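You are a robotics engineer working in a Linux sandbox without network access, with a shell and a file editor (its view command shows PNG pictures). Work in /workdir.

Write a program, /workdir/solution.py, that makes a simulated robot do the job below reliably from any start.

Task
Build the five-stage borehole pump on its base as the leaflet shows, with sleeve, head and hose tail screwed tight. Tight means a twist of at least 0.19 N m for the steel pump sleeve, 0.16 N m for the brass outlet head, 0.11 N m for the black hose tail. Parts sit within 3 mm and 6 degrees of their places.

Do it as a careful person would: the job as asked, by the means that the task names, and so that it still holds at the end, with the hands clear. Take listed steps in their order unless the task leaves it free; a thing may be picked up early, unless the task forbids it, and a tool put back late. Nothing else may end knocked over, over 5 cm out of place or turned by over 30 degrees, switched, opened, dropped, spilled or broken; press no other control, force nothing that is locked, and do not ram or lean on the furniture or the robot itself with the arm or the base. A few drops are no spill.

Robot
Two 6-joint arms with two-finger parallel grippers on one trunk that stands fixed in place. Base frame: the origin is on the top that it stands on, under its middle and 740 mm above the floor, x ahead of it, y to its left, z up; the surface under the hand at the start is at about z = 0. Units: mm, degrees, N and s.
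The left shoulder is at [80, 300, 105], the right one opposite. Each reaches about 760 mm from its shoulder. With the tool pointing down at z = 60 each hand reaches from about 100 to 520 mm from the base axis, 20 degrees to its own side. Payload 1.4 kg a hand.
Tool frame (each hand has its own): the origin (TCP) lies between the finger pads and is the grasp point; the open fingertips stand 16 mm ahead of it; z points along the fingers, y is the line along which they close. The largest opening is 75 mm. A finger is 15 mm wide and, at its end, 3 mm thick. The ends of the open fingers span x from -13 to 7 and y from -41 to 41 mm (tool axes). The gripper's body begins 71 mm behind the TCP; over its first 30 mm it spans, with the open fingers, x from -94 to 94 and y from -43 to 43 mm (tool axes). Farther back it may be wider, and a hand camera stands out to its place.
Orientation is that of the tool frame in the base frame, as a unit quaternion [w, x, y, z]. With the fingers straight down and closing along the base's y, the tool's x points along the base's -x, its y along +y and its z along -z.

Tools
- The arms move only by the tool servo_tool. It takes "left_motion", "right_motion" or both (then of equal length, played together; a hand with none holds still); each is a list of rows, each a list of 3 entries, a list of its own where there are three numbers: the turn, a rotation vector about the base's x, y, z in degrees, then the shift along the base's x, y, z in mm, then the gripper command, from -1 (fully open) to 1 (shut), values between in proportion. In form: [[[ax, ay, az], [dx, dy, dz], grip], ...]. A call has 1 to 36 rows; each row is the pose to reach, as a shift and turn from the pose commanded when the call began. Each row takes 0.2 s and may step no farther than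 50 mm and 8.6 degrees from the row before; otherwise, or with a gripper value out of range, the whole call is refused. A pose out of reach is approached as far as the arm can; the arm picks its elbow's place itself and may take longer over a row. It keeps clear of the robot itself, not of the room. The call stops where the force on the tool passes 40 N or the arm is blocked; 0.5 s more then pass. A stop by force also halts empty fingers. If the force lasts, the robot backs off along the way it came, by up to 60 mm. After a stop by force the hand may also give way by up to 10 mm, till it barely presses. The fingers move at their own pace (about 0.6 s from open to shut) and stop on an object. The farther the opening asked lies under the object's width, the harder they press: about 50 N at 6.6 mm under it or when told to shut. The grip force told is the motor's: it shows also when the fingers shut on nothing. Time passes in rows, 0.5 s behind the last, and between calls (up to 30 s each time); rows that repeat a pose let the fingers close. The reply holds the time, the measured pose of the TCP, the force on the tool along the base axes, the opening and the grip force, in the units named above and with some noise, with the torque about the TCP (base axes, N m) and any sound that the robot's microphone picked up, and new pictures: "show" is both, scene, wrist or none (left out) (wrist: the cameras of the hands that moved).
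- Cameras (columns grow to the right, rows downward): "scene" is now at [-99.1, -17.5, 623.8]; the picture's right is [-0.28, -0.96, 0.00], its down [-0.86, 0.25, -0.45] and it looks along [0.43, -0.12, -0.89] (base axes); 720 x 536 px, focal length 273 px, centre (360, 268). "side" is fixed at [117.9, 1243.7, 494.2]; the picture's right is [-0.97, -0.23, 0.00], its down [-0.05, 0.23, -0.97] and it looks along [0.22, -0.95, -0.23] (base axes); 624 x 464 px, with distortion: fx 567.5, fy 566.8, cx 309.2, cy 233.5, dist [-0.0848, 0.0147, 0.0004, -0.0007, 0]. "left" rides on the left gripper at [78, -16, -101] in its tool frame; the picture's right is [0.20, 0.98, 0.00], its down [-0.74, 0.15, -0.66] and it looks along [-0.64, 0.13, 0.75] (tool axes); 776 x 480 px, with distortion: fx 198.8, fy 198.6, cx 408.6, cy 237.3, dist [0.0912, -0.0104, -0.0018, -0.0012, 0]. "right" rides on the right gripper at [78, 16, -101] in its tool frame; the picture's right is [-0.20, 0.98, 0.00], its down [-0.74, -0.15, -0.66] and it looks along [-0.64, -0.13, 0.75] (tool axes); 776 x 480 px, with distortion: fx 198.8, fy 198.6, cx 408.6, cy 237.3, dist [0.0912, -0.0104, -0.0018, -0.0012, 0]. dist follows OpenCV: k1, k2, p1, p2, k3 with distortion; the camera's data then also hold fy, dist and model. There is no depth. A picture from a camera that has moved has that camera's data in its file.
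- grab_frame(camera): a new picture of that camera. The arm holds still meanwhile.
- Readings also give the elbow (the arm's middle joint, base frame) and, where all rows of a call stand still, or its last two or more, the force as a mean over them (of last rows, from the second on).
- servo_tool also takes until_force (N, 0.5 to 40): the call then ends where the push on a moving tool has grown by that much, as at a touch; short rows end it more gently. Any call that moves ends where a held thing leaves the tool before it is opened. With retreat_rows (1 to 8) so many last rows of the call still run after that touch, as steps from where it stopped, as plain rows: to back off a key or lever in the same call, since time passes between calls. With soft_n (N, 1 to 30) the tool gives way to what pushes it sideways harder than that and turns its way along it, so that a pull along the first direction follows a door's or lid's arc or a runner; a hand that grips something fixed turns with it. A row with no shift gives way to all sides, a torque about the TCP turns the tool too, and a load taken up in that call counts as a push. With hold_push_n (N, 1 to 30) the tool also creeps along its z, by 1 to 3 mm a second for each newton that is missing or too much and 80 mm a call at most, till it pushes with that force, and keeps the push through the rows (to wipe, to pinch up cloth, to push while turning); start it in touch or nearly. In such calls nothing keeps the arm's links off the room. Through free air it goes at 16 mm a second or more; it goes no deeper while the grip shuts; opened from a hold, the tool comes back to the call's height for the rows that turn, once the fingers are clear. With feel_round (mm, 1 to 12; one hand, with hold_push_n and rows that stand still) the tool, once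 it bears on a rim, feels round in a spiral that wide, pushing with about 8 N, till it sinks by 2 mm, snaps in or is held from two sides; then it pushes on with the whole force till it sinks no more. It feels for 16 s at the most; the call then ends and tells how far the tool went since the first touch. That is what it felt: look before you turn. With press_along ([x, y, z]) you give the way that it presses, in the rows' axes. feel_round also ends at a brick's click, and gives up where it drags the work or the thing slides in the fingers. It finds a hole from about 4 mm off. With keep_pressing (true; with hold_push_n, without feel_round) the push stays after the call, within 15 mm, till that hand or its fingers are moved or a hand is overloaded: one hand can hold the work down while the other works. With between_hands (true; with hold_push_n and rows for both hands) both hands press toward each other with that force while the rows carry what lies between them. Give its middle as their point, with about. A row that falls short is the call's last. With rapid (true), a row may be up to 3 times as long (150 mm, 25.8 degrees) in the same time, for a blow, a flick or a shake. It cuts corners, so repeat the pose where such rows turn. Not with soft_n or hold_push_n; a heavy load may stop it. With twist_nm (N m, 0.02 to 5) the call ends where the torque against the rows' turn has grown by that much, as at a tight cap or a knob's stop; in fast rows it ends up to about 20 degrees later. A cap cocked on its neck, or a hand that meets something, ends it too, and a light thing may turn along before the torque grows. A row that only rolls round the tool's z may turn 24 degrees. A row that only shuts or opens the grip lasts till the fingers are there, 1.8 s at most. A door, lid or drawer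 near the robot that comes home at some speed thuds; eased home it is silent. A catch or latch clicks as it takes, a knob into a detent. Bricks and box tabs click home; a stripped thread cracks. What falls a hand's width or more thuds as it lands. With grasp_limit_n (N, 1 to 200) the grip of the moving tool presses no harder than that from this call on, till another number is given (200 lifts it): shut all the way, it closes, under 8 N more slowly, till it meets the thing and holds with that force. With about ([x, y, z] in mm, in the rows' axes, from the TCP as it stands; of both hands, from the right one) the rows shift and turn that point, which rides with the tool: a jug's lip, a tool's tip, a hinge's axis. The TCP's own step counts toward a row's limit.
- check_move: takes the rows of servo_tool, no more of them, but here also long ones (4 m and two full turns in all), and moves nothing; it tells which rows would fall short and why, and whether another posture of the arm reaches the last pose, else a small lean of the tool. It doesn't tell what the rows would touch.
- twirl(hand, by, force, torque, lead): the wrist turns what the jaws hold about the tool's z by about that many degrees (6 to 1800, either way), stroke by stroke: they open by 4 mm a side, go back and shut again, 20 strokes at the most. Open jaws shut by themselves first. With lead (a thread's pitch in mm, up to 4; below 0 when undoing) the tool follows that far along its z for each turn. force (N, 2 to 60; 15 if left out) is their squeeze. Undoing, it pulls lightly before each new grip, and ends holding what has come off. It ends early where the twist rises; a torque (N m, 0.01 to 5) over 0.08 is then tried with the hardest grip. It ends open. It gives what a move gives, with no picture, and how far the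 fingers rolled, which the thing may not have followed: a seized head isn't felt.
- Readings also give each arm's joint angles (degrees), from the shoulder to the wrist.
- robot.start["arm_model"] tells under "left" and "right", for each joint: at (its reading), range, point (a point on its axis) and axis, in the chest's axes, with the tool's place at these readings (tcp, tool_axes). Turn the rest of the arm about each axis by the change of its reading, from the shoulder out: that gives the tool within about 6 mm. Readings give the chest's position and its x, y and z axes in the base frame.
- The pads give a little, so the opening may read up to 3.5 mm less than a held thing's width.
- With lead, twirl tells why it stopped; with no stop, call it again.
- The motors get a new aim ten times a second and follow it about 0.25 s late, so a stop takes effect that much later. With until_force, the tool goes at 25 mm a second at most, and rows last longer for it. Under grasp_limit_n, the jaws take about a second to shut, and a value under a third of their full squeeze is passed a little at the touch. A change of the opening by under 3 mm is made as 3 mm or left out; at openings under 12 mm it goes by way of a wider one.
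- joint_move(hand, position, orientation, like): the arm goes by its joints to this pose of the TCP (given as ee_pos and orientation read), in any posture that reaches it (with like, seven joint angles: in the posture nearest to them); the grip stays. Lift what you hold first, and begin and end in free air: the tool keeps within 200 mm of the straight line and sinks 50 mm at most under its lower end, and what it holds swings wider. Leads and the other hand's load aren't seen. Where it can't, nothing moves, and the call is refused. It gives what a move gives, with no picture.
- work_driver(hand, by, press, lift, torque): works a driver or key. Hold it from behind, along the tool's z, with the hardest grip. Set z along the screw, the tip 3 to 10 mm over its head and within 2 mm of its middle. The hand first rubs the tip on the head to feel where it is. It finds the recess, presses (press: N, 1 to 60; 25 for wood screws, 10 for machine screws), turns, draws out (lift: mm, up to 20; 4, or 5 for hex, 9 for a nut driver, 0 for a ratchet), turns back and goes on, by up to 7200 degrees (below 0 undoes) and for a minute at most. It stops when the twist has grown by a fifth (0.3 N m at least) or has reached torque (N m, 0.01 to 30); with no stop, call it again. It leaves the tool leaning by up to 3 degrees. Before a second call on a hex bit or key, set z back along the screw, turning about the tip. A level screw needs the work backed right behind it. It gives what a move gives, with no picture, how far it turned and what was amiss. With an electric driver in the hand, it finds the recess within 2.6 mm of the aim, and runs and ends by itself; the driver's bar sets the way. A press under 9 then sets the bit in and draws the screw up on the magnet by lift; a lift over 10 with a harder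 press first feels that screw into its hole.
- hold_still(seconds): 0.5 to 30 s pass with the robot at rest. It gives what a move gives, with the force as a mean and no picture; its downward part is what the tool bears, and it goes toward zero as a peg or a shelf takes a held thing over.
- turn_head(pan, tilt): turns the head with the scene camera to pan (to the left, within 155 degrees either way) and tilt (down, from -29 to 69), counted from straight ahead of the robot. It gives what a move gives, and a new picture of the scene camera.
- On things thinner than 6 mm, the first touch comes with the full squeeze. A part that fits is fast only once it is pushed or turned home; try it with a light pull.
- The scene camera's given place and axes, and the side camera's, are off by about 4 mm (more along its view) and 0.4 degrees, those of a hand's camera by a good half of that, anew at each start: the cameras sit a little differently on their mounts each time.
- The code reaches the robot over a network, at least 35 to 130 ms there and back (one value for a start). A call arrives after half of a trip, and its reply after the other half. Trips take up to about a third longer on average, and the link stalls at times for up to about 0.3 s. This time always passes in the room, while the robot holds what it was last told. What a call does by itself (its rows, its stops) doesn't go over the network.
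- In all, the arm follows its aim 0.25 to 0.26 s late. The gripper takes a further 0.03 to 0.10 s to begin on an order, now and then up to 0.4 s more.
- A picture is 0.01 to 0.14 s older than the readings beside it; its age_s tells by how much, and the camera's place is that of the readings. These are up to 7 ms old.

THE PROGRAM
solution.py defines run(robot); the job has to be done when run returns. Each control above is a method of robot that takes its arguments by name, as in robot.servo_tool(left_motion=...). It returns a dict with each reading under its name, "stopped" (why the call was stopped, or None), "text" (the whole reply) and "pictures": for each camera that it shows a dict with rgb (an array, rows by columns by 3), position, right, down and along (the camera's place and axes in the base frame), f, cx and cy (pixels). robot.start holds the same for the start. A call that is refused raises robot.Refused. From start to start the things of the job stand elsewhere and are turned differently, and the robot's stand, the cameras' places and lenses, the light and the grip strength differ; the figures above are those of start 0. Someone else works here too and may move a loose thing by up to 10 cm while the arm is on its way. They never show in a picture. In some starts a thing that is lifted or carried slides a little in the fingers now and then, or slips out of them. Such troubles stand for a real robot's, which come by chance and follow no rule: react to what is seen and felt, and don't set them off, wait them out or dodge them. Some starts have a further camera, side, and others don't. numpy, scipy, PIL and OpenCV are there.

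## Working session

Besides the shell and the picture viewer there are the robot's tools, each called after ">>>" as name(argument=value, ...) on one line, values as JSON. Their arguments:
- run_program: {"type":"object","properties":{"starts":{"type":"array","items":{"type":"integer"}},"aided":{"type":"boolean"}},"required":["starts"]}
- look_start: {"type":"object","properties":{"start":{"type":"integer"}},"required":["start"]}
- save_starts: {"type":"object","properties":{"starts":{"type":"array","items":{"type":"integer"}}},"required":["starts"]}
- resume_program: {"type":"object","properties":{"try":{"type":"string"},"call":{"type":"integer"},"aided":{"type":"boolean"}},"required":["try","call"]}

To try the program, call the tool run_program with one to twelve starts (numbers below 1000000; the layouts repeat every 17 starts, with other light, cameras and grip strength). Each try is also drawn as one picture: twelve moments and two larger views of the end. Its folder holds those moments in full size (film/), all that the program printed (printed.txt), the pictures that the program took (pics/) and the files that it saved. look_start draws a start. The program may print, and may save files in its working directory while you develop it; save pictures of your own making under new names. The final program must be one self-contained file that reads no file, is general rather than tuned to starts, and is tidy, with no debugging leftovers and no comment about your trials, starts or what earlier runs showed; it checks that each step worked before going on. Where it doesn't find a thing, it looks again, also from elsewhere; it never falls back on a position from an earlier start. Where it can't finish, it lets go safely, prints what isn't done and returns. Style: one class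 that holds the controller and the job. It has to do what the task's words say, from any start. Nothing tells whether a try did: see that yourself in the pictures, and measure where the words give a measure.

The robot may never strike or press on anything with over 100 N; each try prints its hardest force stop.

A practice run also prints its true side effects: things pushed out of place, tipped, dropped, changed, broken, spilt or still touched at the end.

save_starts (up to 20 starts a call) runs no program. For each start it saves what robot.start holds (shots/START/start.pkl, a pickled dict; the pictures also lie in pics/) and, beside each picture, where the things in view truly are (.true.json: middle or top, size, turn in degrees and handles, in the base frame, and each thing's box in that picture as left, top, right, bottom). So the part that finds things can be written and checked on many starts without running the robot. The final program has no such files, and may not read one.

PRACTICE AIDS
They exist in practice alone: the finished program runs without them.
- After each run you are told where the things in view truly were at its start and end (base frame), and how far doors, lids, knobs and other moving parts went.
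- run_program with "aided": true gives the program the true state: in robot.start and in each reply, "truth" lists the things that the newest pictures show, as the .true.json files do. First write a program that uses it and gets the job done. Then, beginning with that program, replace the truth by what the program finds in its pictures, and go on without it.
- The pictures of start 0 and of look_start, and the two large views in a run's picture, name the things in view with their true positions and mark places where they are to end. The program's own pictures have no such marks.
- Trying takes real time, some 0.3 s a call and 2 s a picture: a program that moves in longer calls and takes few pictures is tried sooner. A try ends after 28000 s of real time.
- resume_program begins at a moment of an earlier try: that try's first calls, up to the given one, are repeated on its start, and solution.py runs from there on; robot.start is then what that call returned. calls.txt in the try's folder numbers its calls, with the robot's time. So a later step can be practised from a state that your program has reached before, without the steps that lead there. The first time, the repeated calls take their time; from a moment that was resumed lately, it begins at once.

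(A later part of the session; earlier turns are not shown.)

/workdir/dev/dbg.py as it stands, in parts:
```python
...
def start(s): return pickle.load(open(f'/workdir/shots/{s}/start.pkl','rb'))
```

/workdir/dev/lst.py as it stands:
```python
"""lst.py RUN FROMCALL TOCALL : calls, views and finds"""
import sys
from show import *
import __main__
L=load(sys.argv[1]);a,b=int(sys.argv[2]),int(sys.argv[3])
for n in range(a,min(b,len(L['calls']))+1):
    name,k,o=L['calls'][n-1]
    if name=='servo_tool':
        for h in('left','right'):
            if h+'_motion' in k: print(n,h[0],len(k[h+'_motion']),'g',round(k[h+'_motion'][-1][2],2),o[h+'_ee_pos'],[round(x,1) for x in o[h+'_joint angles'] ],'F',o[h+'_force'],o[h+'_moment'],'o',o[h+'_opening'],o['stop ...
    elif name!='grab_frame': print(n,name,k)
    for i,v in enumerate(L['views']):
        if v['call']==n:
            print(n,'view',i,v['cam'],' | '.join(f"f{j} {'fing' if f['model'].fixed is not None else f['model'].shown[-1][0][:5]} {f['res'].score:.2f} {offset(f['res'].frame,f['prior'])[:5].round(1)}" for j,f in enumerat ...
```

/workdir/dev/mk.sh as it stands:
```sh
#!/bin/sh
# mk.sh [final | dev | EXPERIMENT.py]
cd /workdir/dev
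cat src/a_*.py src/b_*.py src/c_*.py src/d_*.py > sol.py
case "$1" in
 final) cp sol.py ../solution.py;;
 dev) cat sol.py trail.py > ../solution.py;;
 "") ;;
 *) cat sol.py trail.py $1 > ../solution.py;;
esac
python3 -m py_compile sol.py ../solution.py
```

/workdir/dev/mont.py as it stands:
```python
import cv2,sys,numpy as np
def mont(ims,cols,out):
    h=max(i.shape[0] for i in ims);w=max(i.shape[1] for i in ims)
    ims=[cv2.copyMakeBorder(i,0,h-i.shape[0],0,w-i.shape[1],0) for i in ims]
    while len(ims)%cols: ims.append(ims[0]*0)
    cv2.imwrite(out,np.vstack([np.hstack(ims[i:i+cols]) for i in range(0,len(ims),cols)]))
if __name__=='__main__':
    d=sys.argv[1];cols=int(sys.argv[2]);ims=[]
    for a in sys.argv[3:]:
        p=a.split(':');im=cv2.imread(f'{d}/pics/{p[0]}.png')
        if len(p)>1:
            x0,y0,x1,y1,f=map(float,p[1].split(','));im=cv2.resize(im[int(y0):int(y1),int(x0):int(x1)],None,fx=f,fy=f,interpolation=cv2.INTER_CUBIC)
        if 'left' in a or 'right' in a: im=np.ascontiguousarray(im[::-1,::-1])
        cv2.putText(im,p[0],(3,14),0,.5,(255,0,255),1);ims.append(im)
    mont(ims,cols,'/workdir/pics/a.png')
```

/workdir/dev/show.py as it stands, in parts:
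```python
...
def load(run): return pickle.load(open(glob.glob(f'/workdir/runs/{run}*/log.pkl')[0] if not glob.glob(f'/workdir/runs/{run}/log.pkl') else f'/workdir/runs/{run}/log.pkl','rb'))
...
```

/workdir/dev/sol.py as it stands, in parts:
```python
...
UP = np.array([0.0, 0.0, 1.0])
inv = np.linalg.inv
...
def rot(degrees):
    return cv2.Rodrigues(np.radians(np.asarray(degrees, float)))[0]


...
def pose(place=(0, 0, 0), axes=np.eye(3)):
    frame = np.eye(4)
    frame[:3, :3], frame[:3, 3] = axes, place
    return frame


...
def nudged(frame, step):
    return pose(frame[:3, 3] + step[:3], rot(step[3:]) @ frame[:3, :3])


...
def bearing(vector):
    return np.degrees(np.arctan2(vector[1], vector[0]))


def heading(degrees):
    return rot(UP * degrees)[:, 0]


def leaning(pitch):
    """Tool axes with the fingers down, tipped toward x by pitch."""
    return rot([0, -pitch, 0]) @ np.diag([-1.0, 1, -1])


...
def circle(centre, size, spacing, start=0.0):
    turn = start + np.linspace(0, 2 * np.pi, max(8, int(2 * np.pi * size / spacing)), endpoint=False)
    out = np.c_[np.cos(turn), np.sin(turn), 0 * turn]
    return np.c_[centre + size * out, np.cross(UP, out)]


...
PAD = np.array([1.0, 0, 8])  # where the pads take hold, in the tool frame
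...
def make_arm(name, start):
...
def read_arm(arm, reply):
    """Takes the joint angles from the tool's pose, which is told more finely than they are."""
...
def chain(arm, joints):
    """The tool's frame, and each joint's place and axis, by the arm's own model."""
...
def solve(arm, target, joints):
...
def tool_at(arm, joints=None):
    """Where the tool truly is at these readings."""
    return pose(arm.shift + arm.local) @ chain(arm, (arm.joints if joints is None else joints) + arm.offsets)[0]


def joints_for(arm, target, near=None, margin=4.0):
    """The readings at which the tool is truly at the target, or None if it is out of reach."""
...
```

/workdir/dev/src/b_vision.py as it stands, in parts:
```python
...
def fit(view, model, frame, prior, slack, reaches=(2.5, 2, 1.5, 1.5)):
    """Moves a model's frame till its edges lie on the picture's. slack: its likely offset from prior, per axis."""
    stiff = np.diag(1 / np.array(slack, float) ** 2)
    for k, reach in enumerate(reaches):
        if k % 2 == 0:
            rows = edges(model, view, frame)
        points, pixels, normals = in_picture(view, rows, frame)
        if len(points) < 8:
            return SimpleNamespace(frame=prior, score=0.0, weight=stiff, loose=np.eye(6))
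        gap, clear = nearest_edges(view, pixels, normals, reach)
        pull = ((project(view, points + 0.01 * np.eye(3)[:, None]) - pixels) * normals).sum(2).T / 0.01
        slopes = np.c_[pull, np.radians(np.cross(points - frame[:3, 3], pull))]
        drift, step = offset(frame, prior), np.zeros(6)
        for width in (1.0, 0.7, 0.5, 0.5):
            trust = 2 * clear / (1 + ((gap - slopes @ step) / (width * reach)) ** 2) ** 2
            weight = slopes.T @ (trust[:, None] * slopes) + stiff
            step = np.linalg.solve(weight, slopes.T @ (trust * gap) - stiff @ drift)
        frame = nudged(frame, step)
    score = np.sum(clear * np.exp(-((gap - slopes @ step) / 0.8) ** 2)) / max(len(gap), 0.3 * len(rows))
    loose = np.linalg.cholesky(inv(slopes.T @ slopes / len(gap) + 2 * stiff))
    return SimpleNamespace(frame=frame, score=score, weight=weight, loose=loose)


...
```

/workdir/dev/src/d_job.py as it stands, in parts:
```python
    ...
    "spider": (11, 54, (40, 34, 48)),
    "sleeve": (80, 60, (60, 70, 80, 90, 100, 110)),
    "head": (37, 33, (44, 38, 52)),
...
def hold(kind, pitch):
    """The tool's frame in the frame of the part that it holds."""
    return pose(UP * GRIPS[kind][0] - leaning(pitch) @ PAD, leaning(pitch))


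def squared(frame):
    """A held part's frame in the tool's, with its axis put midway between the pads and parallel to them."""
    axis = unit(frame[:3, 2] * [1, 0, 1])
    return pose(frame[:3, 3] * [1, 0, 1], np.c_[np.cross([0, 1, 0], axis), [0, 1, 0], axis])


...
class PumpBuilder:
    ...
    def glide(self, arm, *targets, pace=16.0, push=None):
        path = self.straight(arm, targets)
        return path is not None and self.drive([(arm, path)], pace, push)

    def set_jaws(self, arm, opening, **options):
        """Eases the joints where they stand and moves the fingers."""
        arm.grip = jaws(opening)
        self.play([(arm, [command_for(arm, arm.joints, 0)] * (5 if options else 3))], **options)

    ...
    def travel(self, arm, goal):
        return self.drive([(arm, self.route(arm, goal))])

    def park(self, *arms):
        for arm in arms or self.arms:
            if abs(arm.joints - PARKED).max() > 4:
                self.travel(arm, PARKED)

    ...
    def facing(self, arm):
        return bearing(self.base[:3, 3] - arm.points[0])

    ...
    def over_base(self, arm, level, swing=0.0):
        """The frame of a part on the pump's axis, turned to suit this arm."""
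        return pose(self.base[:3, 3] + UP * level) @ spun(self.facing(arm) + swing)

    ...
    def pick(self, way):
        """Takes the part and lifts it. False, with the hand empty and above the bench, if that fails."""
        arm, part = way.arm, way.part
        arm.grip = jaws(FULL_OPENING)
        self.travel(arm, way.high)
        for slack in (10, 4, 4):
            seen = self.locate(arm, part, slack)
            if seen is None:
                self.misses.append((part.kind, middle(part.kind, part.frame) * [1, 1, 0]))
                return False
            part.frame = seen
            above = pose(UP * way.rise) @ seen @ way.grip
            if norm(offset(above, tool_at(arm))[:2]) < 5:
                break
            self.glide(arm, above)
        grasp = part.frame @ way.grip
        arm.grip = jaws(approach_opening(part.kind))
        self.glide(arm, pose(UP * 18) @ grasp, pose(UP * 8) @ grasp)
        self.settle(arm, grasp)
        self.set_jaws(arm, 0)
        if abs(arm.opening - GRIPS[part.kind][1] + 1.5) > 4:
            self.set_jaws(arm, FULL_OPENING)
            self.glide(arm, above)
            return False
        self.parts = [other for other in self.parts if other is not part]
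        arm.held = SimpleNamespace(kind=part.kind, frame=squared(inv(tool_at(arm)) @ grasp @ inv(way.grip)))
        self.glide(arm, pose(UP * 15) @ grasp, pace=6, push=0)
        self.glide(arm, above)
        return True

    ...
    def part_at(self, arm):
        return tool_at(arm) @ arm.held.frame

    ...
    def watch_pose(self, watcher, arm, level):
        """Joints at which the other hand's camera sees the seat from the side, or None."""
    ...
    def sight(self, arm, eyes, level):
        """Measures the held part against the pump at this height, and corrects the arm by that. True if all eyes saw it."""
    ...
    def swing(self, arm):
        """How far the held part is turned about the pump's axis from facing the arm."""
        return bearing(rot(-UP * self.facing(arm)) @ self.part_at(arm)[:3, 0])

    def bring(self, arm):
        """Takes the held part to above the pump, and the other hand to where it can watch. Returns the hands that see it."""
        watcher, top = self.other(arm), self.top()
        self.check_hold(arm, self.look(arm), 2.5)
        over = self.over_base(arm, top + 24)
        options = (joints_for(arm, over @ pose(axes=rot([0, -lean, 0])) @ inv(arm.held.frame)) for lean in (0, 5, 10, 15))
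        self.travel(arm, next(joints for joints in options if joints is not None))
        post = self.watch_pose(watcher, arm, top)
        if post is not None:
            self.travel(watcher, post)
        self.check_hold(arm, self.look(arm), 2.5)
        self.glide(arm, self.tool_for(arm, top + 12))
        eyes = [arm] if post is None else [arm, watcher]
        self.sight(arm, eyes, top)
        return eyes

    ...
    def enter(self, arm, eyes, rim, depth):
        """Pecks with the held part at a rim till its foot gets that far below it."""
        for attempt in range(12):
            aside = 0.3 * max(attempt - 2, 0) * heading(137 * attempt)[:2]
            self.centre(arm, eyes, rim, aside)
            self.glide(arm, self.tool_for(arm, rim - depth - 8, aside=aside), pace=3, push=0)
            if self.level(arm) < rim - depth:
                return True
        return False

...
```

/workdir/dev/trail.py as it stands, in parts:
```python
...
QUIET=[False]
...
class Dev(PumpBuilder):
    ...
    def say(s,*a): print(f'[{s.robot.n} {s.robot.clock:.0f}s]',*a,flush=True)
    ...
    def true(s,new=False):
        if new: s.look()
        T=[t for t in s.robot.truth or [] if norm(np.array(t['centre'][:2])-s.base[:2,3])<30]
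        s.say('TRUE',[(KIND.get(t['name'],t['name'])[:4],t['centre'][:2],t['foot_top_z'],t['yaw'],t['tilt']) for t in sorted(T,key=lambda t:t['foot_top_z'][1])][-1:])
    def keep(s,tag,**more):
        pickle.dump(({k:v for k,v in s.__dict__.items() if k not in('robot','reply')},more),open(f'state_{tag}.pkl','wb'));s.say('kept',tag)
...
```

>>> run_program(starts=[0,4,10,15], aided=true)

```text
start 0: the program ran to its end; ended at 747 s after 424 calls; force stops 0; side effects: bore sleeve is still touched; picture: runs/016_start0/film.png
truly, at the start (base frame, mm): strainer ring middle [620.0, 354.0, 15.0], turned -159.0 degrees; orange stage impeller middle [477.0, -60.0, 9.0], turned 16.0 degrees; grey diffuser middle [241.0, -212.0, 10.0], turned -24.0 degrees; orange stage impeller middle [331.0, 183.0, 9.0], turned 170.0 degrees; grey diffuser middle [384.0, -138.0, 10.0], turned -103.0 degrees; orange stage impeller middle [370.0, 257.0, 9.0], turned 167.0 degrees; grey diffuser middle [352.0, -476.0, 10.0], turned 175.0 degrees; orange stage impeller middle [376.0, 111.0, 9.0], turned -81.0 degrees; grey diffuser middle [408.0, -392.0, 10.0], turned -75.0 degrees; orange stage impeller middle [299.0, 82.0, 9.0], turned -155.0 degrees; grey diffuser middle [466.0, -256.0, 10.0], turned 17.0 degrees; white bearing spider middle [515.0, 268.0, 6.0], turned -93.0 degrees; red check valve middle [322.0, -351.0, 13.0], turned -140.0 degrees; steel pump sleeve middle [240.0, -19.0, 30.0], turned -163.0 degrees; brass outlet head middle [466.0, 57.0, 19.0], turned -85.0 degrees; black hose tail middle [215.0, -310.0, 23.0], turned -154.0 degrees
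truly, at the end (base frame, mm): strainer ring middle [369.0, -20.0, 47.0], turned 145.0 degrees; orange stage impeller middle [370.0, -20.0, 81.0], turned 30.0 degrees; grey diffuser middle [371.0, -20.0, 138.0], turned 1.0 degrees; orange stage impeller middle [370.0, -20.0, 100.0], turned 149.0 degrees; grey diffuser middle [371.0, -20.0, 157.0], turned -90.0 degrees; orange stage impeller middle [370.0, -20.0, 138.0], turned 150.0 degrees; grey diffuser middle [370.0, -20.0, 81.0], turned -114.0 degrees; orange stage impeller middle [370.0, -20.0, 157.0], turned -95.0 degrees; grey diffuser middle [371.0, -20.0, 100.0], turned -13.0 degrees; orange stage impeller middle [370.0, -20.0, 119.0], turned -150.0 degrees; grey diffuser middle [371.0, -20.0, 119.0], turned 59.0 degrees; white bearing spider middle [371.0, -20.0, 173.0], turned -139.0 degrees; red check valve middle [322.0, -351.0, 13.0], turned -140.0 degrees; steel pump sleeve middle [191.0, 16.0, 91.0], turned -108.0 degrees; brass outlet head middle [466.0, 57.0, 19.0], turned -85.0 degrees; black hose tail middle [215.0, -310.0, 23.0], turned -154.0 degrees

start 4: the program ran to its end; ended at 599 s after 328 calls; force stops 0; side effects: bore diffuser4 is still touched; picture: runs/016_start4/film.png
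truly, at the start (base frame, mm): strainer ring middle [409.0, 316.0, 15.0], turned -162.0 degrees; orange stage impeller middle [578.0, 189.0, 9.0], turned -116.0 degrees; grey diffuser middle [217.0, -202.0, 10.0], turned 84.0 degrees; orange stage impeller middle [180.0, 165.0, 9.0], turned 54.0 degrees; grey diffuser middle [273.0, -349.0, 10.0], turned 25.0 degrees; orange stage impeller middle [296.0, 116.0, 9.0], turned 118.0 degrees; grey diffuser middle [414.0, -220.0, 10.0], turned 155.0 degrees; orange stage impeller middle [374.0, 198.0, 9.0], turned -33.0 degrees; grey diffuser middle [473.0, -93.0, 10.0], turned 120.0 degrees; orange stage impeller middle [407.0, 126.0, 9.0], turned 164.0 degrees; grey diffuser middle [408.0, -475.0, 10.0], turned 143.0 degrees; white bearing spider middle [285.0, -21.0, 6.0], turned -96.0 degrees; red check valve middle [162.0, -434.0, 13.0], turned 41.0 degrees; steel pump sleeve middle [398.0, 28.0, 64.0], turned -76.0 degrees; brass outlet head middle [444.0, -318.0, 19.0], turned 27.0 degrees; black hose tail middle [497.0, -464.0, 23.0], turned -48.0 degrees
truly, at the end (base frame, mm): strainer ring middle [370.0, -119.0, 47.0], turned 82.0 degrees; orange stage impeller middle [578.0, 189.0, 9.0], turned -116.0 degrees; grey diffuser middle [217.0, -202.0, 10.0], turned 84.0 degrees; orange stage impeller middle [370.0, -120.0, 119.0], turned 29.0 degrees; grey diffuser middle [371.0, -120.0, 120.0], turned 84.0 degrees; orange stage impeller middle [370.0, -120.0, 81.0], turned 88.0 degrees; grey diffuser middle [370.0, -120.0, 82.0], turned 105.0 degrees; orange stage impeller middle [370.0, -120.0, 100.0], turned -32.0 degrees; grey diffuser middle [371.0, -120.0, 101.0], turned 162.0 degrees; orange stage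 impeller middle [370.0, -120.0, 138.0], turned 148.0 degrees; grey diffuser middle [373.0, -119.0, 148.0], turned -157.0 degrees; white bearing spider middle [285.0, -21.0, 6.0], turned -96.0 degrees; red check valve middle [162.0, -434.0, 13.0], turned 41.0 degrees; steel pump sleeve middle [398.0, 28.0, 64.0], turned -76.0 degrees; brass outlet head middle [444.0, -318.0, 19.0], turned 27.0 degrees; black hose tail middle [497.0, -464.0, 23.0], turned -48.0 degrees

start 10: the program ran to its end; ended at 925 s after 507 calls; force stops 0; side effects: none; picture: runs/016_start10/film.png
truly, at the start (base frame, mm): strainer ring middle [432.0, 223.0, 15.0], turned 180.0 degrees; orange stage impeller middle [194.0, -96.0, 9.0], turned -2.0 degrees; grey diffuser middle [375.0, -97.0, 10.0], turned 55.0 degrees; orange stage impeller middle [345.0, 168.0, 9.0], turned 151.0 degrees; grey diffuser middle [502.0, -70.0, 10.0], turned -82.0 degrees; orange stage impeller middle [291.0, 71.0, 9.0], turned -180.0 degrees; grey diffuser middle [468.0, 46.0, 10.0], turned 12.0 degrees; orange stage impeller middle [186.0, 212.0, 9.0], turned -156.0 degrees; grey diffuser middle [475.0, 130.0, 10.0], turned -27.0 degrees; orange stage impeller middle [269.0, 282.0, 9.0], turned -29.0 degrees; grey diffuser middle [308.0, -234.0, 10.0], turned 123.0 degrees; white bearing spider middle [408.0, 489.0, 6.0], turned -94.0 degrees; red check valve middle [626.0, -147.0, 13.0], turned -6.0 degrees; steel pump sleeve middle [582.0, 451.0, 30.0], turned -86.0 degrees; brass outlet head middle [556.0, -321.0, 19.0], turned -81.0 degrees; black hose tail middle [438.0, -273.0, 23.0], turned 122.0 degrees
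truly, at the end (base frame, mm): strainer ring middle [370.0, 80.0, 47.0], turned 159.0 degrees; orange stage impeller middle [370.0, 80.0, 100.0], turned 31.0 degrees; orange stage impeller middle [370.0, 80.0, 138.0], turned -150.0 degrees; grey diffuser middle [370.0, 80.0, 81.0], turned -86.0 degrees; grey diffuser middle [370.0, 81.0, 119.0], turned -29.0 degrees; orange stage impeller middle [370.0, 80.0, 119.0], turned -150.0 degrees; grey diffuser middle [370.0, 81.0, 100.0], turned -11.0 degrees; orange stage impeller middle [370.0, 80.0, 81.0], turned -90.0 degrees; grey diffuser middle [370.0, 80.0, 138.0], turned 162.0 degrees; white bearing spider middle [370.0, 80.0, 173.0], turned -157.0 degrees; red check valve middle [626.0, -147.0, 13.0], turned -6.0 degrees; steel pump sleeve middle [370.0, 80.0, 130.0], turned 172.0 degrees; brass outlet head middle [556.0, -321.0, 19.0], turned -81.0 degrees; black hose tail middle [438.0, -273.0, 23.0], turned 122.0 degrees; borehole pump leaflet middle [665.0, 123.0, 133.0], turned -92.0 degrees; red bearing bracket middle [700.0, -350.0, 20.0], turned -70.0 degrees

start 15: the program ran to its end; ended at 593 s after 320 calls; force stops 0; side effects: bore diffuser3 is still touched; picture: runs/016_start15/film.png
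truly, at the start (base frame, mm): strainer ring middle [427.0, 145.0, 15.0], turned -122.0 degrees; orange stage impeller middle [267.0, -319.0, 9.0], turned -136.0 degrees; grey diffuser middle [244.0, -159.0, 10.0], turned 33.0 degrees; orange stage impeller middle [132.0, 35.0, 9.0], turned 91.0 degrees; grey diffuser middle [142.0, -442.0, 10.0], turned 149.0 degrees; orange stage impeller middle [617.0, 96.0, 9.0], turned -175.0 degrees; grey diffuser middle [485.0, -396.0, 10.0], turned -70.0 degrees; orange stage impeller middle [458.0, -282.0, 9.0], turned -3.0 degrees; grey diffuser middle [536.0, -574.0, 10.0], turned 166.0 degrees; orange stage impeller middle [282.0, 196.0, 9.0], turned 58.0 degrees; grey diffuser middle [422.0, -583.0, 10.0], turned -37.0 degrees; white bearing spider middle [319.0, 19.0, 6.0], turned -170.0 degrees; red check valve middle [412.0, -380.0, 13.0], turned 158.0 degrees; steel pump sleeve middle [456.0, -98.0, 30.0], turned -133.0 degrees; brass outlet head middle [342.0, -488.0, 19.0], turned -75.0 degrees; black hose tail middle [341.0, -304.0, 23.0], turned -75.0 degrees
truly, at the end (base frame, mm): strainer ring middle [370.0, -221.0, 47.0], turned -157.0 degrees; orange stage impeller middle [370.0, -220.0, 119.0], turned -91.0 degrees; grey diffuser middle [371.0, -220.0, 101.0], turned -23.0 degrees; orange stage impeller middle [370.0, -220.0, 100.0], turned 30.0 degrees; grey diffuser middle [142.0, -442.0, 10.0], turned 149.0 degrees; orange stage impeller middle [617.0, 96.0, 9.0], turned -175.0 degrees; grey diffuser middle [370.0, -221.0, 82.0], turned -56.0 degrees; orange stage impeller middle [370.0, -220.0, 81.0], turned -26.0 degrees; grey diffuser middle [374.0, -220.0, 147.0], turned -179.0 degrees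; orange stage impeller middle [370.0, -220.0, 138.0], turned 34.0 degrees; grey diffuser middle [371.0, -220.0, 120.0], turned -13.0 degrees; white bearing spider middle [319.0, 19.0, 6.0], turned -170.0 degrees; red check valve middle [412.0, -380.0, 13.0], turned 158.0 degrees; steel pump sleeve middle [456.0, -98.0, 30.0], turned -133.0 degrees; brass outlet head middle [342.0, -488.0, 19.0], turned -75.0 degrees; black hose tail middle [341.0, -304.0, 23.0], turned -75.0 degrees
```

```bash
cd /workdir; for s in 0 10; do echo "--- $s"; grep -v "sight True" runs/016_start$s/out.txt | grep -E "FAIL|TROUB|SET|HAND|STOP|SOUND|False" | cut -c1-150 | uniq | head -12; sed -n '/kept 10/,$p' runs/016_start$s/out.txt | cut -c1-170 | head -70; done;  for s in 4 15; do echo "--- $s"; tail -9 runs/016_start$s/out.txt | cut -c1-170; done
```

```text
--- 0
[49 98s]   sight False [ 0.3 -3.4 -1.2] held [18.7  0.  26.3] -44.4
[53 104s]   sight False [-0.1  1.3 -0.6] held [18.8 -0.  26.1] -44.4
[56 106s]   sight False [-0.3  1.7 -0.3] held [18.9  0.  25.9] -44.4
[119 222s]   sight False [-0.   1.6 -0.8] held [10.1 -0.  17.9] -42.0
[122 225s]   sight False [-0.4 -0.2 -1.4] held [10.2  0.  17.8] -42.1
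[125 228s]   sight False [-0.3 -1.2 -1.1] held [10.2  0.  17.8] -42.0
[182 325s]   sight False [-0.2  2.4 -2.1] held [11.2 -0.  18.3] -41.9
[185 328s]   sight False [-0.3  1.2 -2.2] held [11.3  0.  18.2] -42.0
[188 332s]   sight False [-0.4  0.9 -2.4] held [11.3  0.  18.2] -42.0
[250 437s]   sight False [-0.1  2.2 -2.9] held [ 9.7 -0.  18.2] -41.8
[253 441s]   sight False [-0.1  2.  -2.1] held [ 9.8  0.  18.1] -41.8
[382 669s] kept 10
[385 679s] == pick spider left 40 23 [527. 279.] up 1.62
[402 704s]   sight True [-0.7 -4.4 -1.1] held [ 8.9  0.  16.8] -40.2
[405 709s]   sight True [-0.9 -3.2 -1.2] held [ 9.   0.  16.8] -40.0
[406 716s] True seat 165.4 l [ -0.5  -1.9 166.2] tilt [-0.4  0.1] F [ 1.8 -0.6  2. ] [-0.01  0.06  0.01] o 52.9
[410 719s] seated [-0.63  0.18  0.38 -0.29  0.23  0.  ]
[410 719s] TRUE [('spid', [371.0, -20.0], [167.0, 179.0], -139.0, 0)]
[410 719s] kept 11
[413 729s] == pick sleeve left 90 41 [184.  21.] 160 1.53
[423 746s] picked l [-97.3 -73.5  93.7] tilt [-51.4 -25.3] F [ 0.8 -0.5 -3.6] [ 0.06 -0.06  0.01] o 59.6
[423 746s] kept picked
   find 249 v 166 left sleeve 0.63 [ 0.73  0.16 -0.09  0.   -0.19 -0.09]
Traceback (most recent call last):
  File "solution.py", line 1366, in run
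    try: experiment(d) if 'experiment' in globals() else d.build()
         ~~~~~~~~~~^^^
  File "solution.py", line 1413, in experiment
    eyes=s.bring(a);s.keep('over',arm=a.name)
  File "solution.py", line 1151, in bring
    self.travel(arm, next(joints for joints in options if joints is not None))
                     ~~~~^^^^^^^^^^^^^^^^^^^^^^^^^^^^^^^^^^^^^^^^^^^^^^^^^^^^
StopIteration

real 849 cpu 217
--- 10
[47 92s]   sight False [ 0.5 -1.5 -0.8] held [18.6  0.  25.3] -45.4
[51 98s]   sight False [ 0.3 -0.8 -0.4] held [18.5  0.  25.4] -45.2
[119 219s]   sight False [ 0.1 -0.3 -0.2] held [11.4  0.  20.1] -42.3
[146 266s]   sight False [-1.6 -3.6 -1.4] held [13.2  0.  23.7] -41.7
[178 323s]   sight False [-0.7 -1.8 -1. ] held [10.6  0.  17.1] -42.3
   STOPPED 195 stopped in row 6 (right hand): the held thing left the tool; the commanded pose is now the measured one
   SOUND 195 heard: thud
[195 360s] TROUBLE it slipped out of the fingers
[240 450s] SET DOWN [180.   0.] up
[264 490s]   sight False [-0.1 -2.7 -1.5] held [12.7  0.  18.5] -42.1
[465 854s] PICK FAILED 74.7
[484 890s]   sight False [-1.7 -1.2 -1.7] held [84.2 -0.  29. ] -80.1
[415 755s] kept 10
[418 765s] == pick spider left 40 21 [420. 500.] up 1.51
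[434 790s]   sight True [-0.8 -3.  -0.7] held [ 7.6  0.  15.6] -40.3
[437 795s]   sight True [-0.1 -2.7 -0.9] held [ 7.7  0.  15.6] -40.2
[440 801s]   sight True [-0.5 -1.  -0.8] held [ 7.7  0.  15.6] -40.3
[443 806s]   sight True [-0.7 -0.7 -0.7] held [ 7.7  0.  15.7] -40.2
[447 814s]   sight True [-1.2 -2.3 -0.6] held [ 7.7  0.  15.7] -40.3
[450 820s]   sight True [-0.7 -3.1 -0.7] held [ 7.6  0.  15.7] -40.3
[453 825s]   sight True [-0.7 -2.8 -0.9] held [ 7.6  0.  15.7] -40.1
[454 831s] True seat 165.4 l [ -0.3   0.7 165.9] tilt [-0.3  0. ] F [ 1.6 -0.4  1.6] [-0.02  0.01 -0.03] o 52.7
[458 835s] seated [-0.52  0.6   0.13 -0.36 -0.47  0.  ]
[458 835s] TRUE [('spid', [370.0, 80.0], [167.0, 179.0], -158.0, 0)]
[458 835s] kept 11
[461 844s] == pick sleeve left 90 85 [601. 461.] 90 1.47
[465 854s] PICK FAILED 74.7
[467 858s] == pick sleeve left 80 76 [588. 463.] 100 1.46
[477 878s] picked l [-10.1 370.   83.1] tilt [-35.5  45. ] F [-1.8 -3.4 -4.1] [0.07 0.06 0.03] o 59.5
[477 878s] kept picked
   find 268 v 184 left sleeve 0.61 [ 2.67  0.    5.21 -0.01 -0.19  0.03]
   find 269 v 185 left sleeve 0.83 [ 0.1   0.02  0.04 -0.02 -0.16  0.12]
   find 270 v 186 left sleeve 0.82 [ 0.03  0.02  0.03 -0.03 -0.13  0.15]
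   find 271 v 186 left spider 0.03 [ 1.69  0.88  1.29 -0.11  0.09 -0.  ]
   find 272 v 187 right sleeve 0.59 [-0.    0.94 -4.04  0.25  0.37 -0.  ]
   find 273 v 187 right spider 0.39 [ 2.31  1.89 -2.59 -0.76  0.72 -0.  ]
[484 890s]   sight False [-1.7 -1.2 -1.7] held [84.2 -0.  29. ] -80.1
[484 890s] kept over
[485 896s]   glide l [ -0.6   1.4 181.9] tilt [ 0.4 -0.2] F [ 0.7  0.4 -1.5] [ 0.    0.1  -0.02] o 59.5
   find 274 v 188 left sleeve 0.83 [ 0.05  0.03 -0.3  -0.02 -0.21  0.13]
   find 275 v 188 left spider 0.03 [ 0.37  0.74 -0.29 -0.01  0.05 -0.  ]
   find 276 v 189 right sleeve 0.58 [ 2.75  0.16 -2.06  0.05  0.26  0.  ]
   find 277 v 189 right spider 0.4 [ 2.85  2.12 -2.66 -0.78  0.74 -0.  ]
[487 896s]   sight False [-1.  -1.6 -1.4] held [84.2  0.  29. ] -79.9
[488 902s]   glide l [  0.7   1.  164. ] tilt [ 0.1 -0.1] F [ 0.9  0.1 -2. ] [-0.    0.07 -0.01] o 59.5
[488 902s] True l [  0.7   1.  164. ] tilt [ 0.1 -0.1] F [ 0.9  0.1 -2. ] [-0.    0.07 -0.01] o 59.5
[489 902s] TRUE [('slee', [372.0, 80.0], [164.0, 292.0], 171.0, 179)]
[490 904s]   glide l [ -0.3  -0.9 134.6] tilt [ 0.4 -0.2] F [ 0.7  0.  -2.2] [-0.01  0.11 -0.02] o 59.5
[491 906s]   glide l [ -0.4   0.8 107.2] tilt [ 0.2 -0.1] F [-0.9 -0.  -1.8] [0.04 0.09 0.04] o 59.5
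[492 908s]   glide l [-0.4 -0.7 96.7] tilt [ 0.  -0.1] F [ 0.1 -0.4 -1.8] [-0.    0.09  0.  ] o 59.5
[492 908s] True l [-0.4 -0.7 96.7] tilt [ 0.  -0.1] F [ 0.1 -0.4 -1.8] [-0.    0.09  0.  ] o 59.5
[493 908s] TRUE [('slee', [370.0, 81.0], [97.0, 225.0], 171.0, 179)]
[493 908s] kept on
[494 910s]   glide l [-0.2 -0.7 70.1] tilt [0.  0.1] F [-0.3 -0.6 -2. ] [0.01 0.02 0.  ] o 59.5
[495 911s]   glide l [ 2.8  0.1 65.7] tilt [-1.5 -0. ] F [-6.8 -0.8  2.1] [ 0.05  0.17 -0.03] o 59.5
[496 912s]   glide l [ 2.7  0.3 65.5] tilt [-1.4 -0.2] F [-7.3 -0.2  2.5] [ 0.03  0.17 -0.02] o 59.5
[497 914s]   glide l [ 2.5 -0.7 65.3] tilt [-1.6 -0.1] F [ 4.2  0.1 -0.5] [0.04 0.06 0.  ] o 59.5
[498 915s]   glide l [ 2.5 -2.3 66.2] tilt [-1.6 -0. ] F [-22.8   0.4   3. ] [-0.04 -0.21 -0.05] o 59.5
[499 916s]   glide l [ 3.2  0.2 65.7] tilt [-1.8 -0.1] F [-9.  -0.9  2.8] [0.05 0.18 0.08] o 59.5
[500 917s]   glide l [ 2.7 -1.8 65.6] tilt [-1.8 -0.1] F [ 1.7  0.3 -0.4] [-0.07 -0.14 -0.03] o 59.5
[501 918s]   glide l [ 3.3 -0.8 66.4] tilt [-1.9 -0.1] F [-20.3   1.    2.7] [ 0.05 -0.22  0.04] o 59.5
[502 920s]   glide l [ 2.8  0.6 65.4] tilt [-1.8 -0.3] F [ 4.4 -1.7 -3.1] [-0.01 -0.06  0.02] o 59.5
[503 921s]   glide l [ 3.2 -1.9 66. ] tilt [-1.9 -0.2] F [-7.6  1.3  1. ] [-0.03  0.1  -0.06] o 59.5
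[503 921s] False l [ 3.2 -1.9 66. ] tilt [-1.9 -0.2] F [-7.6  1.3  1. ] [-0.03  0.1  -0.06] o 59.5
[504 921s] TRUE [('slee', [370.0, 80.0], [67.0, 194.0], 172.0, 180)]
[507 925s] TRUE [('slee', [370.0, 80.0], [67.0, 194.0], 172.0, 180)]
[507 925s] kept down
real 1095 cpu 287
--- 4
[294 540s] TRUE [('impe', [370.0, -120.0], [129.0, 148.0], 149.0, 0)]
[294 540s] kept 7
[297 549s] == pick diffuser right 42 20 [ 413. -472.] up 1.58
[313 576s]   sight True [-1.1  2.9 -1.1] held [10.8 -0.  18.3] -41.8
[318 583s]   sight True [-1.5  2.6 -1.6] held [10.9  0.  18. ] -41.3
[327 599s] False seat 127.4 r [  3.   -0.2 135.7] tilt [-2.4 -0.3] F [-3.6  0.7  8.2] [-0.    0.23 -0.02] o 52.8
[328 599s] TRUE [('diff', [373.0, -119.0], [138.0, 158.0], -157.0, 1)]
[328 599s] kept stop
real 697 cpu 158
--- 15
[283 530s] == pick diffuser right 42 29 [ 555. -588.] up 1.54
[299 559s]   sight True [-0.5 -0.3 -1.7] held [10.4  0.  19.3] -41.6
[304 567s]   sight True [-2.   0.6 -1.5] held [10.3  0.  19.4] -41.1
[307 571s]   sight True [-1.8  2.1 -1.2] held [10.4  0.  19.3] -41.3
[310 576s]   sight True [-2.2  1.8 -1.1] held [10.3  0.  19.4] -41.0
[319 593s] False seat 127.4 r [  2.7  -0.  136. ] tilt [-2.3 -0.4] F [-2.2  0.3  8.4] [ 0.03  0.15 -0.03] o 52.9
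[320 593s] TRUE [('diff', [374.0, -220.0], [138.0, 157.0], -179.0, 0)]
[320 593s] kept stop
real 654 cpu 142
```

```bash
cd /workdir/dev; cat > trk.py <<'E'
"""trk.py RUN STATE FROM TO: held part's path by the kept state's calibration"""
from show import *
run=sys.argv[1];L=load(run);d,m=pickle.load(open(f'../runs/{run}/state_{sys.argv[2]}.pkl','rb'))
s=PumpBuilder.__new__(PumpBuilder);s.__dict__.update(d);a=[x for x in s.arms if x.name==m['arm']][0]
R=rot(-UP*s.facing(a))
for n in range(int(sys.argv[3]),int(sys.argv[4])+1):
    name,k,o=L['calls'][n-1]
    if name=='servo_tool' and a.name+'_motion' in k:
        read_arm(a,o);p=s.part_at(a);print(n,len(k[a.name+'_motion']),(R@(p[:3,3]-s.base[:3,3])).round(1),np.degrees(R@p[:3,2])[:2].round(1),(R@a.force).round(1),(R@a.moment).round(2),'sw',round(s.swing(a)))
E
export OMP_NUM_THREADS=1; python3 trk.py 016_start4 stop 305 327; python3 trk.py 016_start15 stop 295 319;  python3 lst.py 016_start4 311 319 | grep view; python3 lst.py 016_start0 47 56 | grep view; python3 lst.py 016_start0 117 125 | grep view
```

```text
305 4 [-150.7 -324.1   11.3] [ 0.5 -0.2] [ 0.2  0.6 -1.1] [-0.   -0.02 -0.04] sw -60
306 4 [-150.6 -323.5   35. ] [ 0.7 -0.4] [ 0.  -0.4 -1.7] [-0.03  0.01 -0.02] sw -60
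308 17 [ -0.3   4.3 199.6] [-1.  -0.2] [-0.4 -0.  -0.1] [-0.   -0.07 -0.01] sw 0
311 3 [ -1.    1.6 187.9] [-1.   0.1] [1.3 0.2 1.3] [ 0.01  0.05 -0.01] sw 0
314 7 [ -0.3  -0.9 161.2] [-0.6 -0.1] [ 0.7 -0.4  1. ] [ 0.01  0.04 -0.01] sw 0
315 4 [ -0.6  -1.2 144.8] [-0.5  0. ] [ 0.5 -0.4  1.3] [0.   0.01 0.01] sw 0
316 3 [  0.6  -0.7 140.7] [-0.6  0. ] [ 0.1 -0.6  0.2] [-0.    0.01  0.  ] sw 0
319 5 [  2.7  -0.5 135.6] [-1.6 -0.1] [-3.8 -0.7  8.8] [0.02 0.29 0.01] sw 0
320 4 [  2.7  -0.5 135.6] [-1.9 -0.1] [-4.4  0.7  9.9] [0.03 0.34 0.01] sw 0
321 4 [  3.1   1.2 135.6] [-2.   0.1] [-3.6 -0.5  8.4] [0.01 0.26 0.05] sw 0
322 4 [  3.   -0.5 135.9] [-2.  -0.6] [-3.5  0.6  9.3] [-0.02  0.23 -0.04] sw 0
323 4 [  3.2   1.4 135.4] [-1.9 -0. ] [-7.4  0.2  8. ] [0.04 0.25 0.06] sw 0
324 4 [  2.8   0.2 135.6] [-1.9  0. ] [-2.5  0.1  8.3] [0.06 0.22 0.03] sw 0
325 4 [  3.2  -0.4 135.3] [-2.1 -0.5] [-4.4  1.1  8.3] [-0.06  0.25 -0.02] sw 0
326 4 [  3.    1.7 135.5] [-2.1  0.3] [-4.1 -0.3  7.9] [0.08 0.22 0.06] sw 0
327 4 [  3.   -0.2 135.7] [-2.4 -0.3] [-3.6  0.7  8.2] [-0.    0.23 -0.02] sw 0
297 3 [ -2.4   1.  189.8] [-0.8  0.2] [ 1.4 -0.3  1.3] [-0.05  0.01 -0.02] sw 0
300 7 [ -0.8   1.2 162.9] [-0.9 -0. ] [0.9 0.7 1.2] [-0.02  0.    0.  ] sw 0
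301 5 [ -0.8   2.2 146. ] [-0.8  0.2] [ 1.6 -1.2  0.4] [-0.02  0.04  0.02] sw 0
302 3 [ -0.7   2.5 142. ] [-0.7 -0.1] [-0.1 -0.3  0.6] [-0.03  0.02  0.01] sw 0
305 2 [ -1.3   0.9 137.8] [0.5 0.2] [-1.5  0.2 -1. ] [-0.   -0.02  0.05] sw 0
308 2 [  1.4   0.1 143.4] [-0.8  0.2] [ 0.9  0.5 -0.2] [-0.01  0.02 -0.01] sw 0
311 5 [  2.6   0.6 136.3] [-1.5  0. ] [-4.8  0.1  9. ] [0.05 0.21 0.05] sw 0
312 4 [  2.8   0.5 136.2] [-1.7 -0.3] [-4.7  0.1 10. ] [ 0.07  0.21 -0.02] sw 0
313 4 [  2.8   2.1 136.1] [-1.9 -0. ] [-4.3 -0.2  9.3] [0.1  0.2  0.04] sw 0
314 4 [  2.9  -0.  136.2] [-2.  -0.8] [-5.4  0.6  8.8] [-0.01  0.2  -0.02] sw 1
315 4 [  3.    2.  135.9] [-1.9 -0.2] [-8.4 -0.4  9.4] [0.11 0.14 0.05] sw 0
316 4 [  2.8   0.  136.7] [-2.5 -0.1] [-2.5  0.8  6. ] [ 0.03  0.15 -0.03] sw 0
317 4 [  3.    0.1 135.8] [-2.3 -0.8] [-8.   1.   9.9] [ 0.02  0.12 -0.05] sw 1
318 4 [  2.7   1.8 136.1] [-2.3  0.3] [-5.6 -1.1  9.7] [0.18 0.13 0.07] sw 0
319 4 [  2.7  -0.  136. ] [-2.3 -0.4] [-2.2  0.3  8.4] [ 0.03  0.15 -0.03] sw 0
312 view 118 right f168 diffu 0.61 [-0.1 -0.2  0.1  0.1  0. ] | f169 impel 0.44 [ 1.7 -2.3  2.2 -0.   0. ]
313 view 119 left f170 diffu 0.71 [ 0.9 -0.5 -4.   0.3 -0.5] | f171 impel 0.55 [ 2.5 -1.  -2.8 -0.2 -0.2]
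317 view 120 right f172 diffu 0.53 [ 0.1 -0.2 -0.2  0.1  0.3] | f173 impel 0.44 [-0.1  0.3  0.7 -0.1  0.8]
318 view 121 left f174 diffu 0.63 [ 2.2  0.7 -2.6 -0.1 -0.7] | f175 impel 0.46 [ 3.3 -0.4 -2.7 -0.2  0.3]
48 view 21 left f20 strai 0.69 [-0.1  0.1  0.1 -0.1  0. ] | f21 shaft 0.46 [ 1.4  3.3  1.8 -0.4 -0.4]
49 view 22 right f22 strai 0.69 [-1.5 -0.8 -2.2 -0.2 -0.6] | f23 shaft 0.30 [ 0.6 -0.4 -2.  -0.1 -0.2]
52 view 23 left f24 strai 0.67 [ 0.1  0.2 -0.3 -0.  -0.1] | f25 shaft 0.61 [-2.8 -3.9 -0.8  0.   0.1]
53 view 24 right f26 strai 0.55 [ 0.6  1.1  0.9 -1.   0.5] | f27 shaft 0.00 [0. 0. 0. 0. 0.]
55 view 25 left f28 strai 0.65 [ 0.1  0.2 -0.1 -0.   0. ] | f29 shaft 0.60 [ 0.3 -0.8 -0.5 -0.1  0.1]
56 view 26 right f30 strai 0.48 [ 0.2 -0.5 -1.3 -1.7 -0.1] | f31 shaft 0.00 [0. 0. 0. 0. 0.]
118 view 45 right f58 diffu 0.51 [-0.  -0.4 -0.1  0.1  0.4] | f59 impel 0.51 [-1.5  0.9 -2.1  0.3  0.1]
119 view 46 left f60 diffu 0.51 [ 1.6  1.8  0.2 -0.6 -0. ] | f61 impel 0.05 [ 0.8  3.1 -2.5  0.   0. ]
121 view 47 right f62 diffu 0.50 [ 0.2 -0.4 -0.2  0.1 -0. ] | f63 impel 0.52 [-1.   1.5  0.8  0.3 -0.1]
122 view 48 left f64 diffu 0.54 [ 0.3  1.6 -2.8  0.1  1. ] | f65 impel 0.04 [ 0.6  1.6 -1.  -0.   0. ]
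124 view 49 right f66 diffu 0.51 [-0.  -0.4  0.   0.1 -0.1] | f67 impel 0.51 [-1.   0.6 -0.3  0.3  0.1]
125 view 50 left f68 diffu 0.52 [ 0.8  1.6 -2.3  0.1  1.2] | f69 impel 0.04 [ 0.7  1.5 -0.9 -0.   0. ]
```

```bash
cd /workdir/dev; cat > t30.py <<'E'
from show import *
import matplotlib
E
python3 -c "import matplotlib" 2>&1; cat > t30.py <<'E'
from show import *
import glob
X=[];Y=[]
for run in glob.glob('../runs/016_start*')+glob.glob('../runs/015_start*'):
    n=run.split('start')[1];st=pickle.load(open(f'../shots/{n}/start.pkl','rb'))
    arms=[make_arm(k,st) for k in('left','right')];L=pickle.load(open(run+'/log.pkl','rb'))
    cmd={a.name:chain(a,a.joints)[0] for a in arms}
    for name,k,o in L['calls']:
        if name!='servo_tool': continue
        if o['stopped']: break
        for a in arms:
            if a.name+'_motion' in k:
                r=k[a.name+'_motion'][-1];cmd[a.name]=nudged(cmd[a.name],np.r_[r[1],r[0]]);read_arm(a,o)
                q=solve(a,cmd[a.name],a.joints);T,P,A=chain(a,a.joints)
                if q is None: continue
                tau=np.cross(A,(T[:3,3]-P)/1000)@a.force+A@a.moment
                X.append(q-a.joints);Y.append(-tau)
X,Y=np.array(X),np.array(Y);print(len(X))
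im=np.full((600,1200,3),255,np.uint8)
for j in range(6):
    ox,oy=200+400*(j%3),150+300*(j//3);sy=[30,25,25,80,80,200][j]
    cv2.line(im,(ox-190,oy),(ox+190,oy),(200,200,200));cv2.line(im,(ox,oy-140),(ox,oy+140),(200,200,200))
    for k in range(-4,5): cv2.line(im,(ox+40*k,oy-3),(ox+40*k,oy+3),(0,0,0));cv2.line(im,(ox-3,oy+sy*k),(ox+3,oy+sy*k),(0,0,0)) if abs(sy*k)<145 else 0
    for x,y in zip(X[:,j],Y[:,j]):
        if abs(x)<4.8 and abs(y*sy)<145: cv2.circle(im,(int(ox+40*x),int(oy-sy*y)),1,(200,0,0),-1)
cv2.imwrite('../pics/a.png',im)
E
OMP_NUM_THREADS=1 python3 t30.py
```

```text
Traceback (most recent call last):
  File "<string>", line 1, in <module>
    import matplotlib
ModuleNotFoundError: No module named 'matplotlib'
1537
```

View /workdir/pics/a.png

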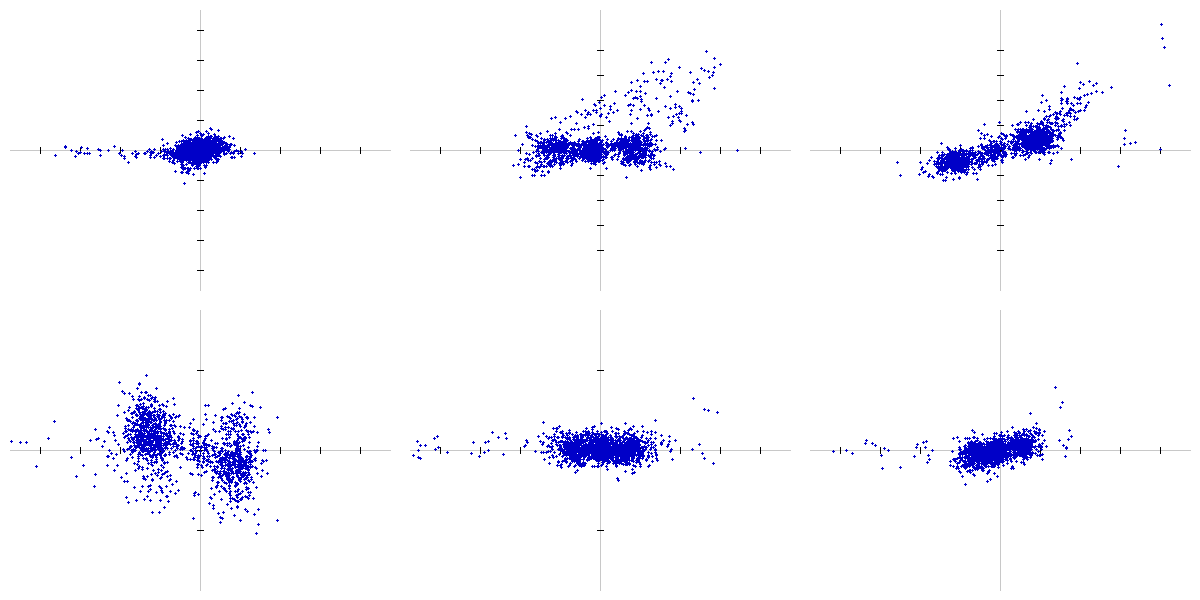

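```bash
cd /workdir/dev
export OMP_NUM_THREADS=1; python3 show.py 016_start0 4 380 f26:200 f60:200 f170:200 f59:200; cp ../pics/a.png ../pics/b.png; python3 show.py 016_start10 4 380 f270:260 f271:260 f272:260 f273:260; python3 -c "
import cv2,numpy as np
a,b=cv2.imread('../pics/b.png'),cv2.imread('../pics/a.png');cv2.imwrite('../pics/a.png',np.vstack([a,b]))"
```

```text
(no output)
```

View /workdir/pics/a.png

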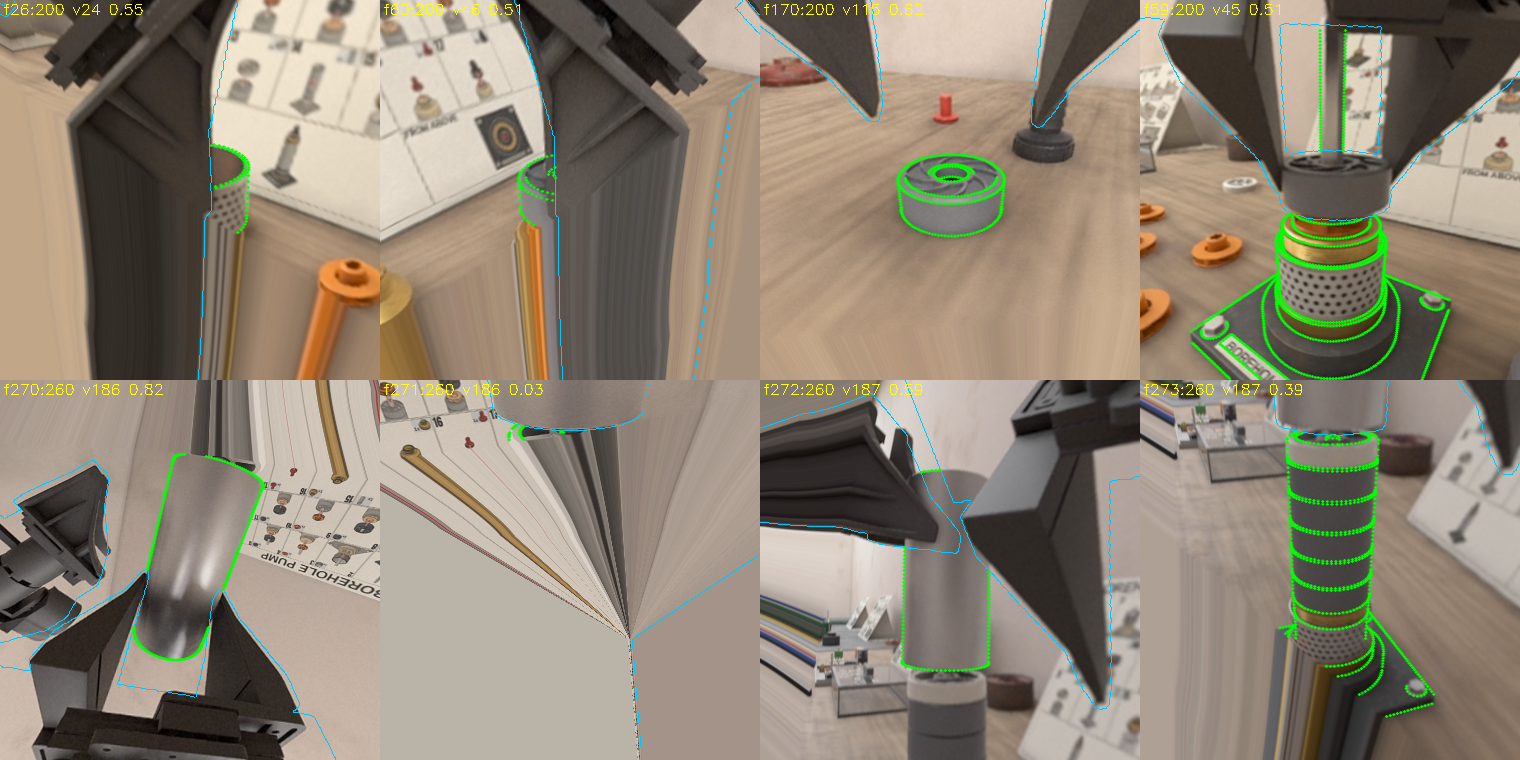

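```bash
cd /workdir/dev; python3 - <<'E'
p='src/b_vision.py';t=open(p).read()
def rep(a,b):
    global t
    assert t.count(a)==1,(t.count(a),a)
    t=t.replace(a,b)
rep("/ max(len(gap), 0.3 * len(rows))","/ max(len(gap), min(0.3 * len(rows), 60))")
open(p,'w').write(t)
p='src/d_job.py';t=open(p).read()
rep('"sleeve": (80, 60,','"sleeve": (62, 60,')
rep('''frame=squared(inv(tool_at(arm)) @ grasp @ inv(way.grip)))''','''frame=squared(inv(tool_at(arm)) @ grasp @ inv(hold(part.kind, way.pitch))))''')
rep('''    def bring(self, arm):
        """Takes the held part to above the pump, and the other hand to where it can watch. Returns the hands that see it."""''','''    def bring(self, arm, rim):
        """Takes the held part to above the pump, and the other hand to where it sees the rim. Returns the hands that watch."""''')
rep('''self.watch_pose(watcher, arm, top)''','''self.watch_pose(watcher, arm, rim)''')
rep('''        self.sight(arm, eyes, top)
        return eyes''','''        self.sight(arm, eyes if rim > top - 30 else [arm], top)
        return eyes''')
rep('''            aside = 0.3 * max(attempt - 2, 0) * heading(137 * attempt)[:2]
''','''            aside = (0.3 * max(attempt - 2, 0) * heading(137 * attempt) - heading(self.facing(arm)))[:2]
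''')
open(p,'w').write(t)
E
cat > x8.py <<'E'
def experiment(s):
    m=s.load('/workdir/runs/016_start10/state_down.pkl');a=[x for x in s.arms if x.name==m['arm']][0]
    QUIET[0]=True
    s.built.append(('sleeve',66));s.park()
    kind='sleeve';level=65.5;S=45
    H=pose(UP*110-leaning(46)@PAD,leaning(46))
    T=lambda sw,dz=0: s.over_base(a,level+dz,sw)@H
    s.travel(a,joints_for(a,pose(-60*heading(s.facing(a)+S)+UP*20)@T(S)))
    s.glide(a,T(S))
    for k in range(26):
        s.set_jaws(a,0,grasp_limit_n=8)
        f=s.reply[a.name+'_finger_force'];m0=a.moment.copy()
        s.glide(a,*[T(sw,-1) for sw in np.linspace(S,-S,13)[1:]],pace=24,push=0)
        R=rot(-UP*s.facing(a));p=tool_at(a)@inv(H)
        s.say(k,'grip',f,a.opening,'M0',m0[2],'M',R@a.moment,'F',(R@a.force).round(1),(p[:3,3]-s.base[:3,3]).round(1),'sw',round(bearing(R@p[:3,0]),1))
        s.set_jaws(a,75);s.true(1)
        s.glide(a,*[T(sw) for sw in np.linspace(-S,S,13)[1:]],pace=40)
    s.keep('screwed',arm=a.name)
E
./mk.sh x8.py
```

```text
(no output)
```

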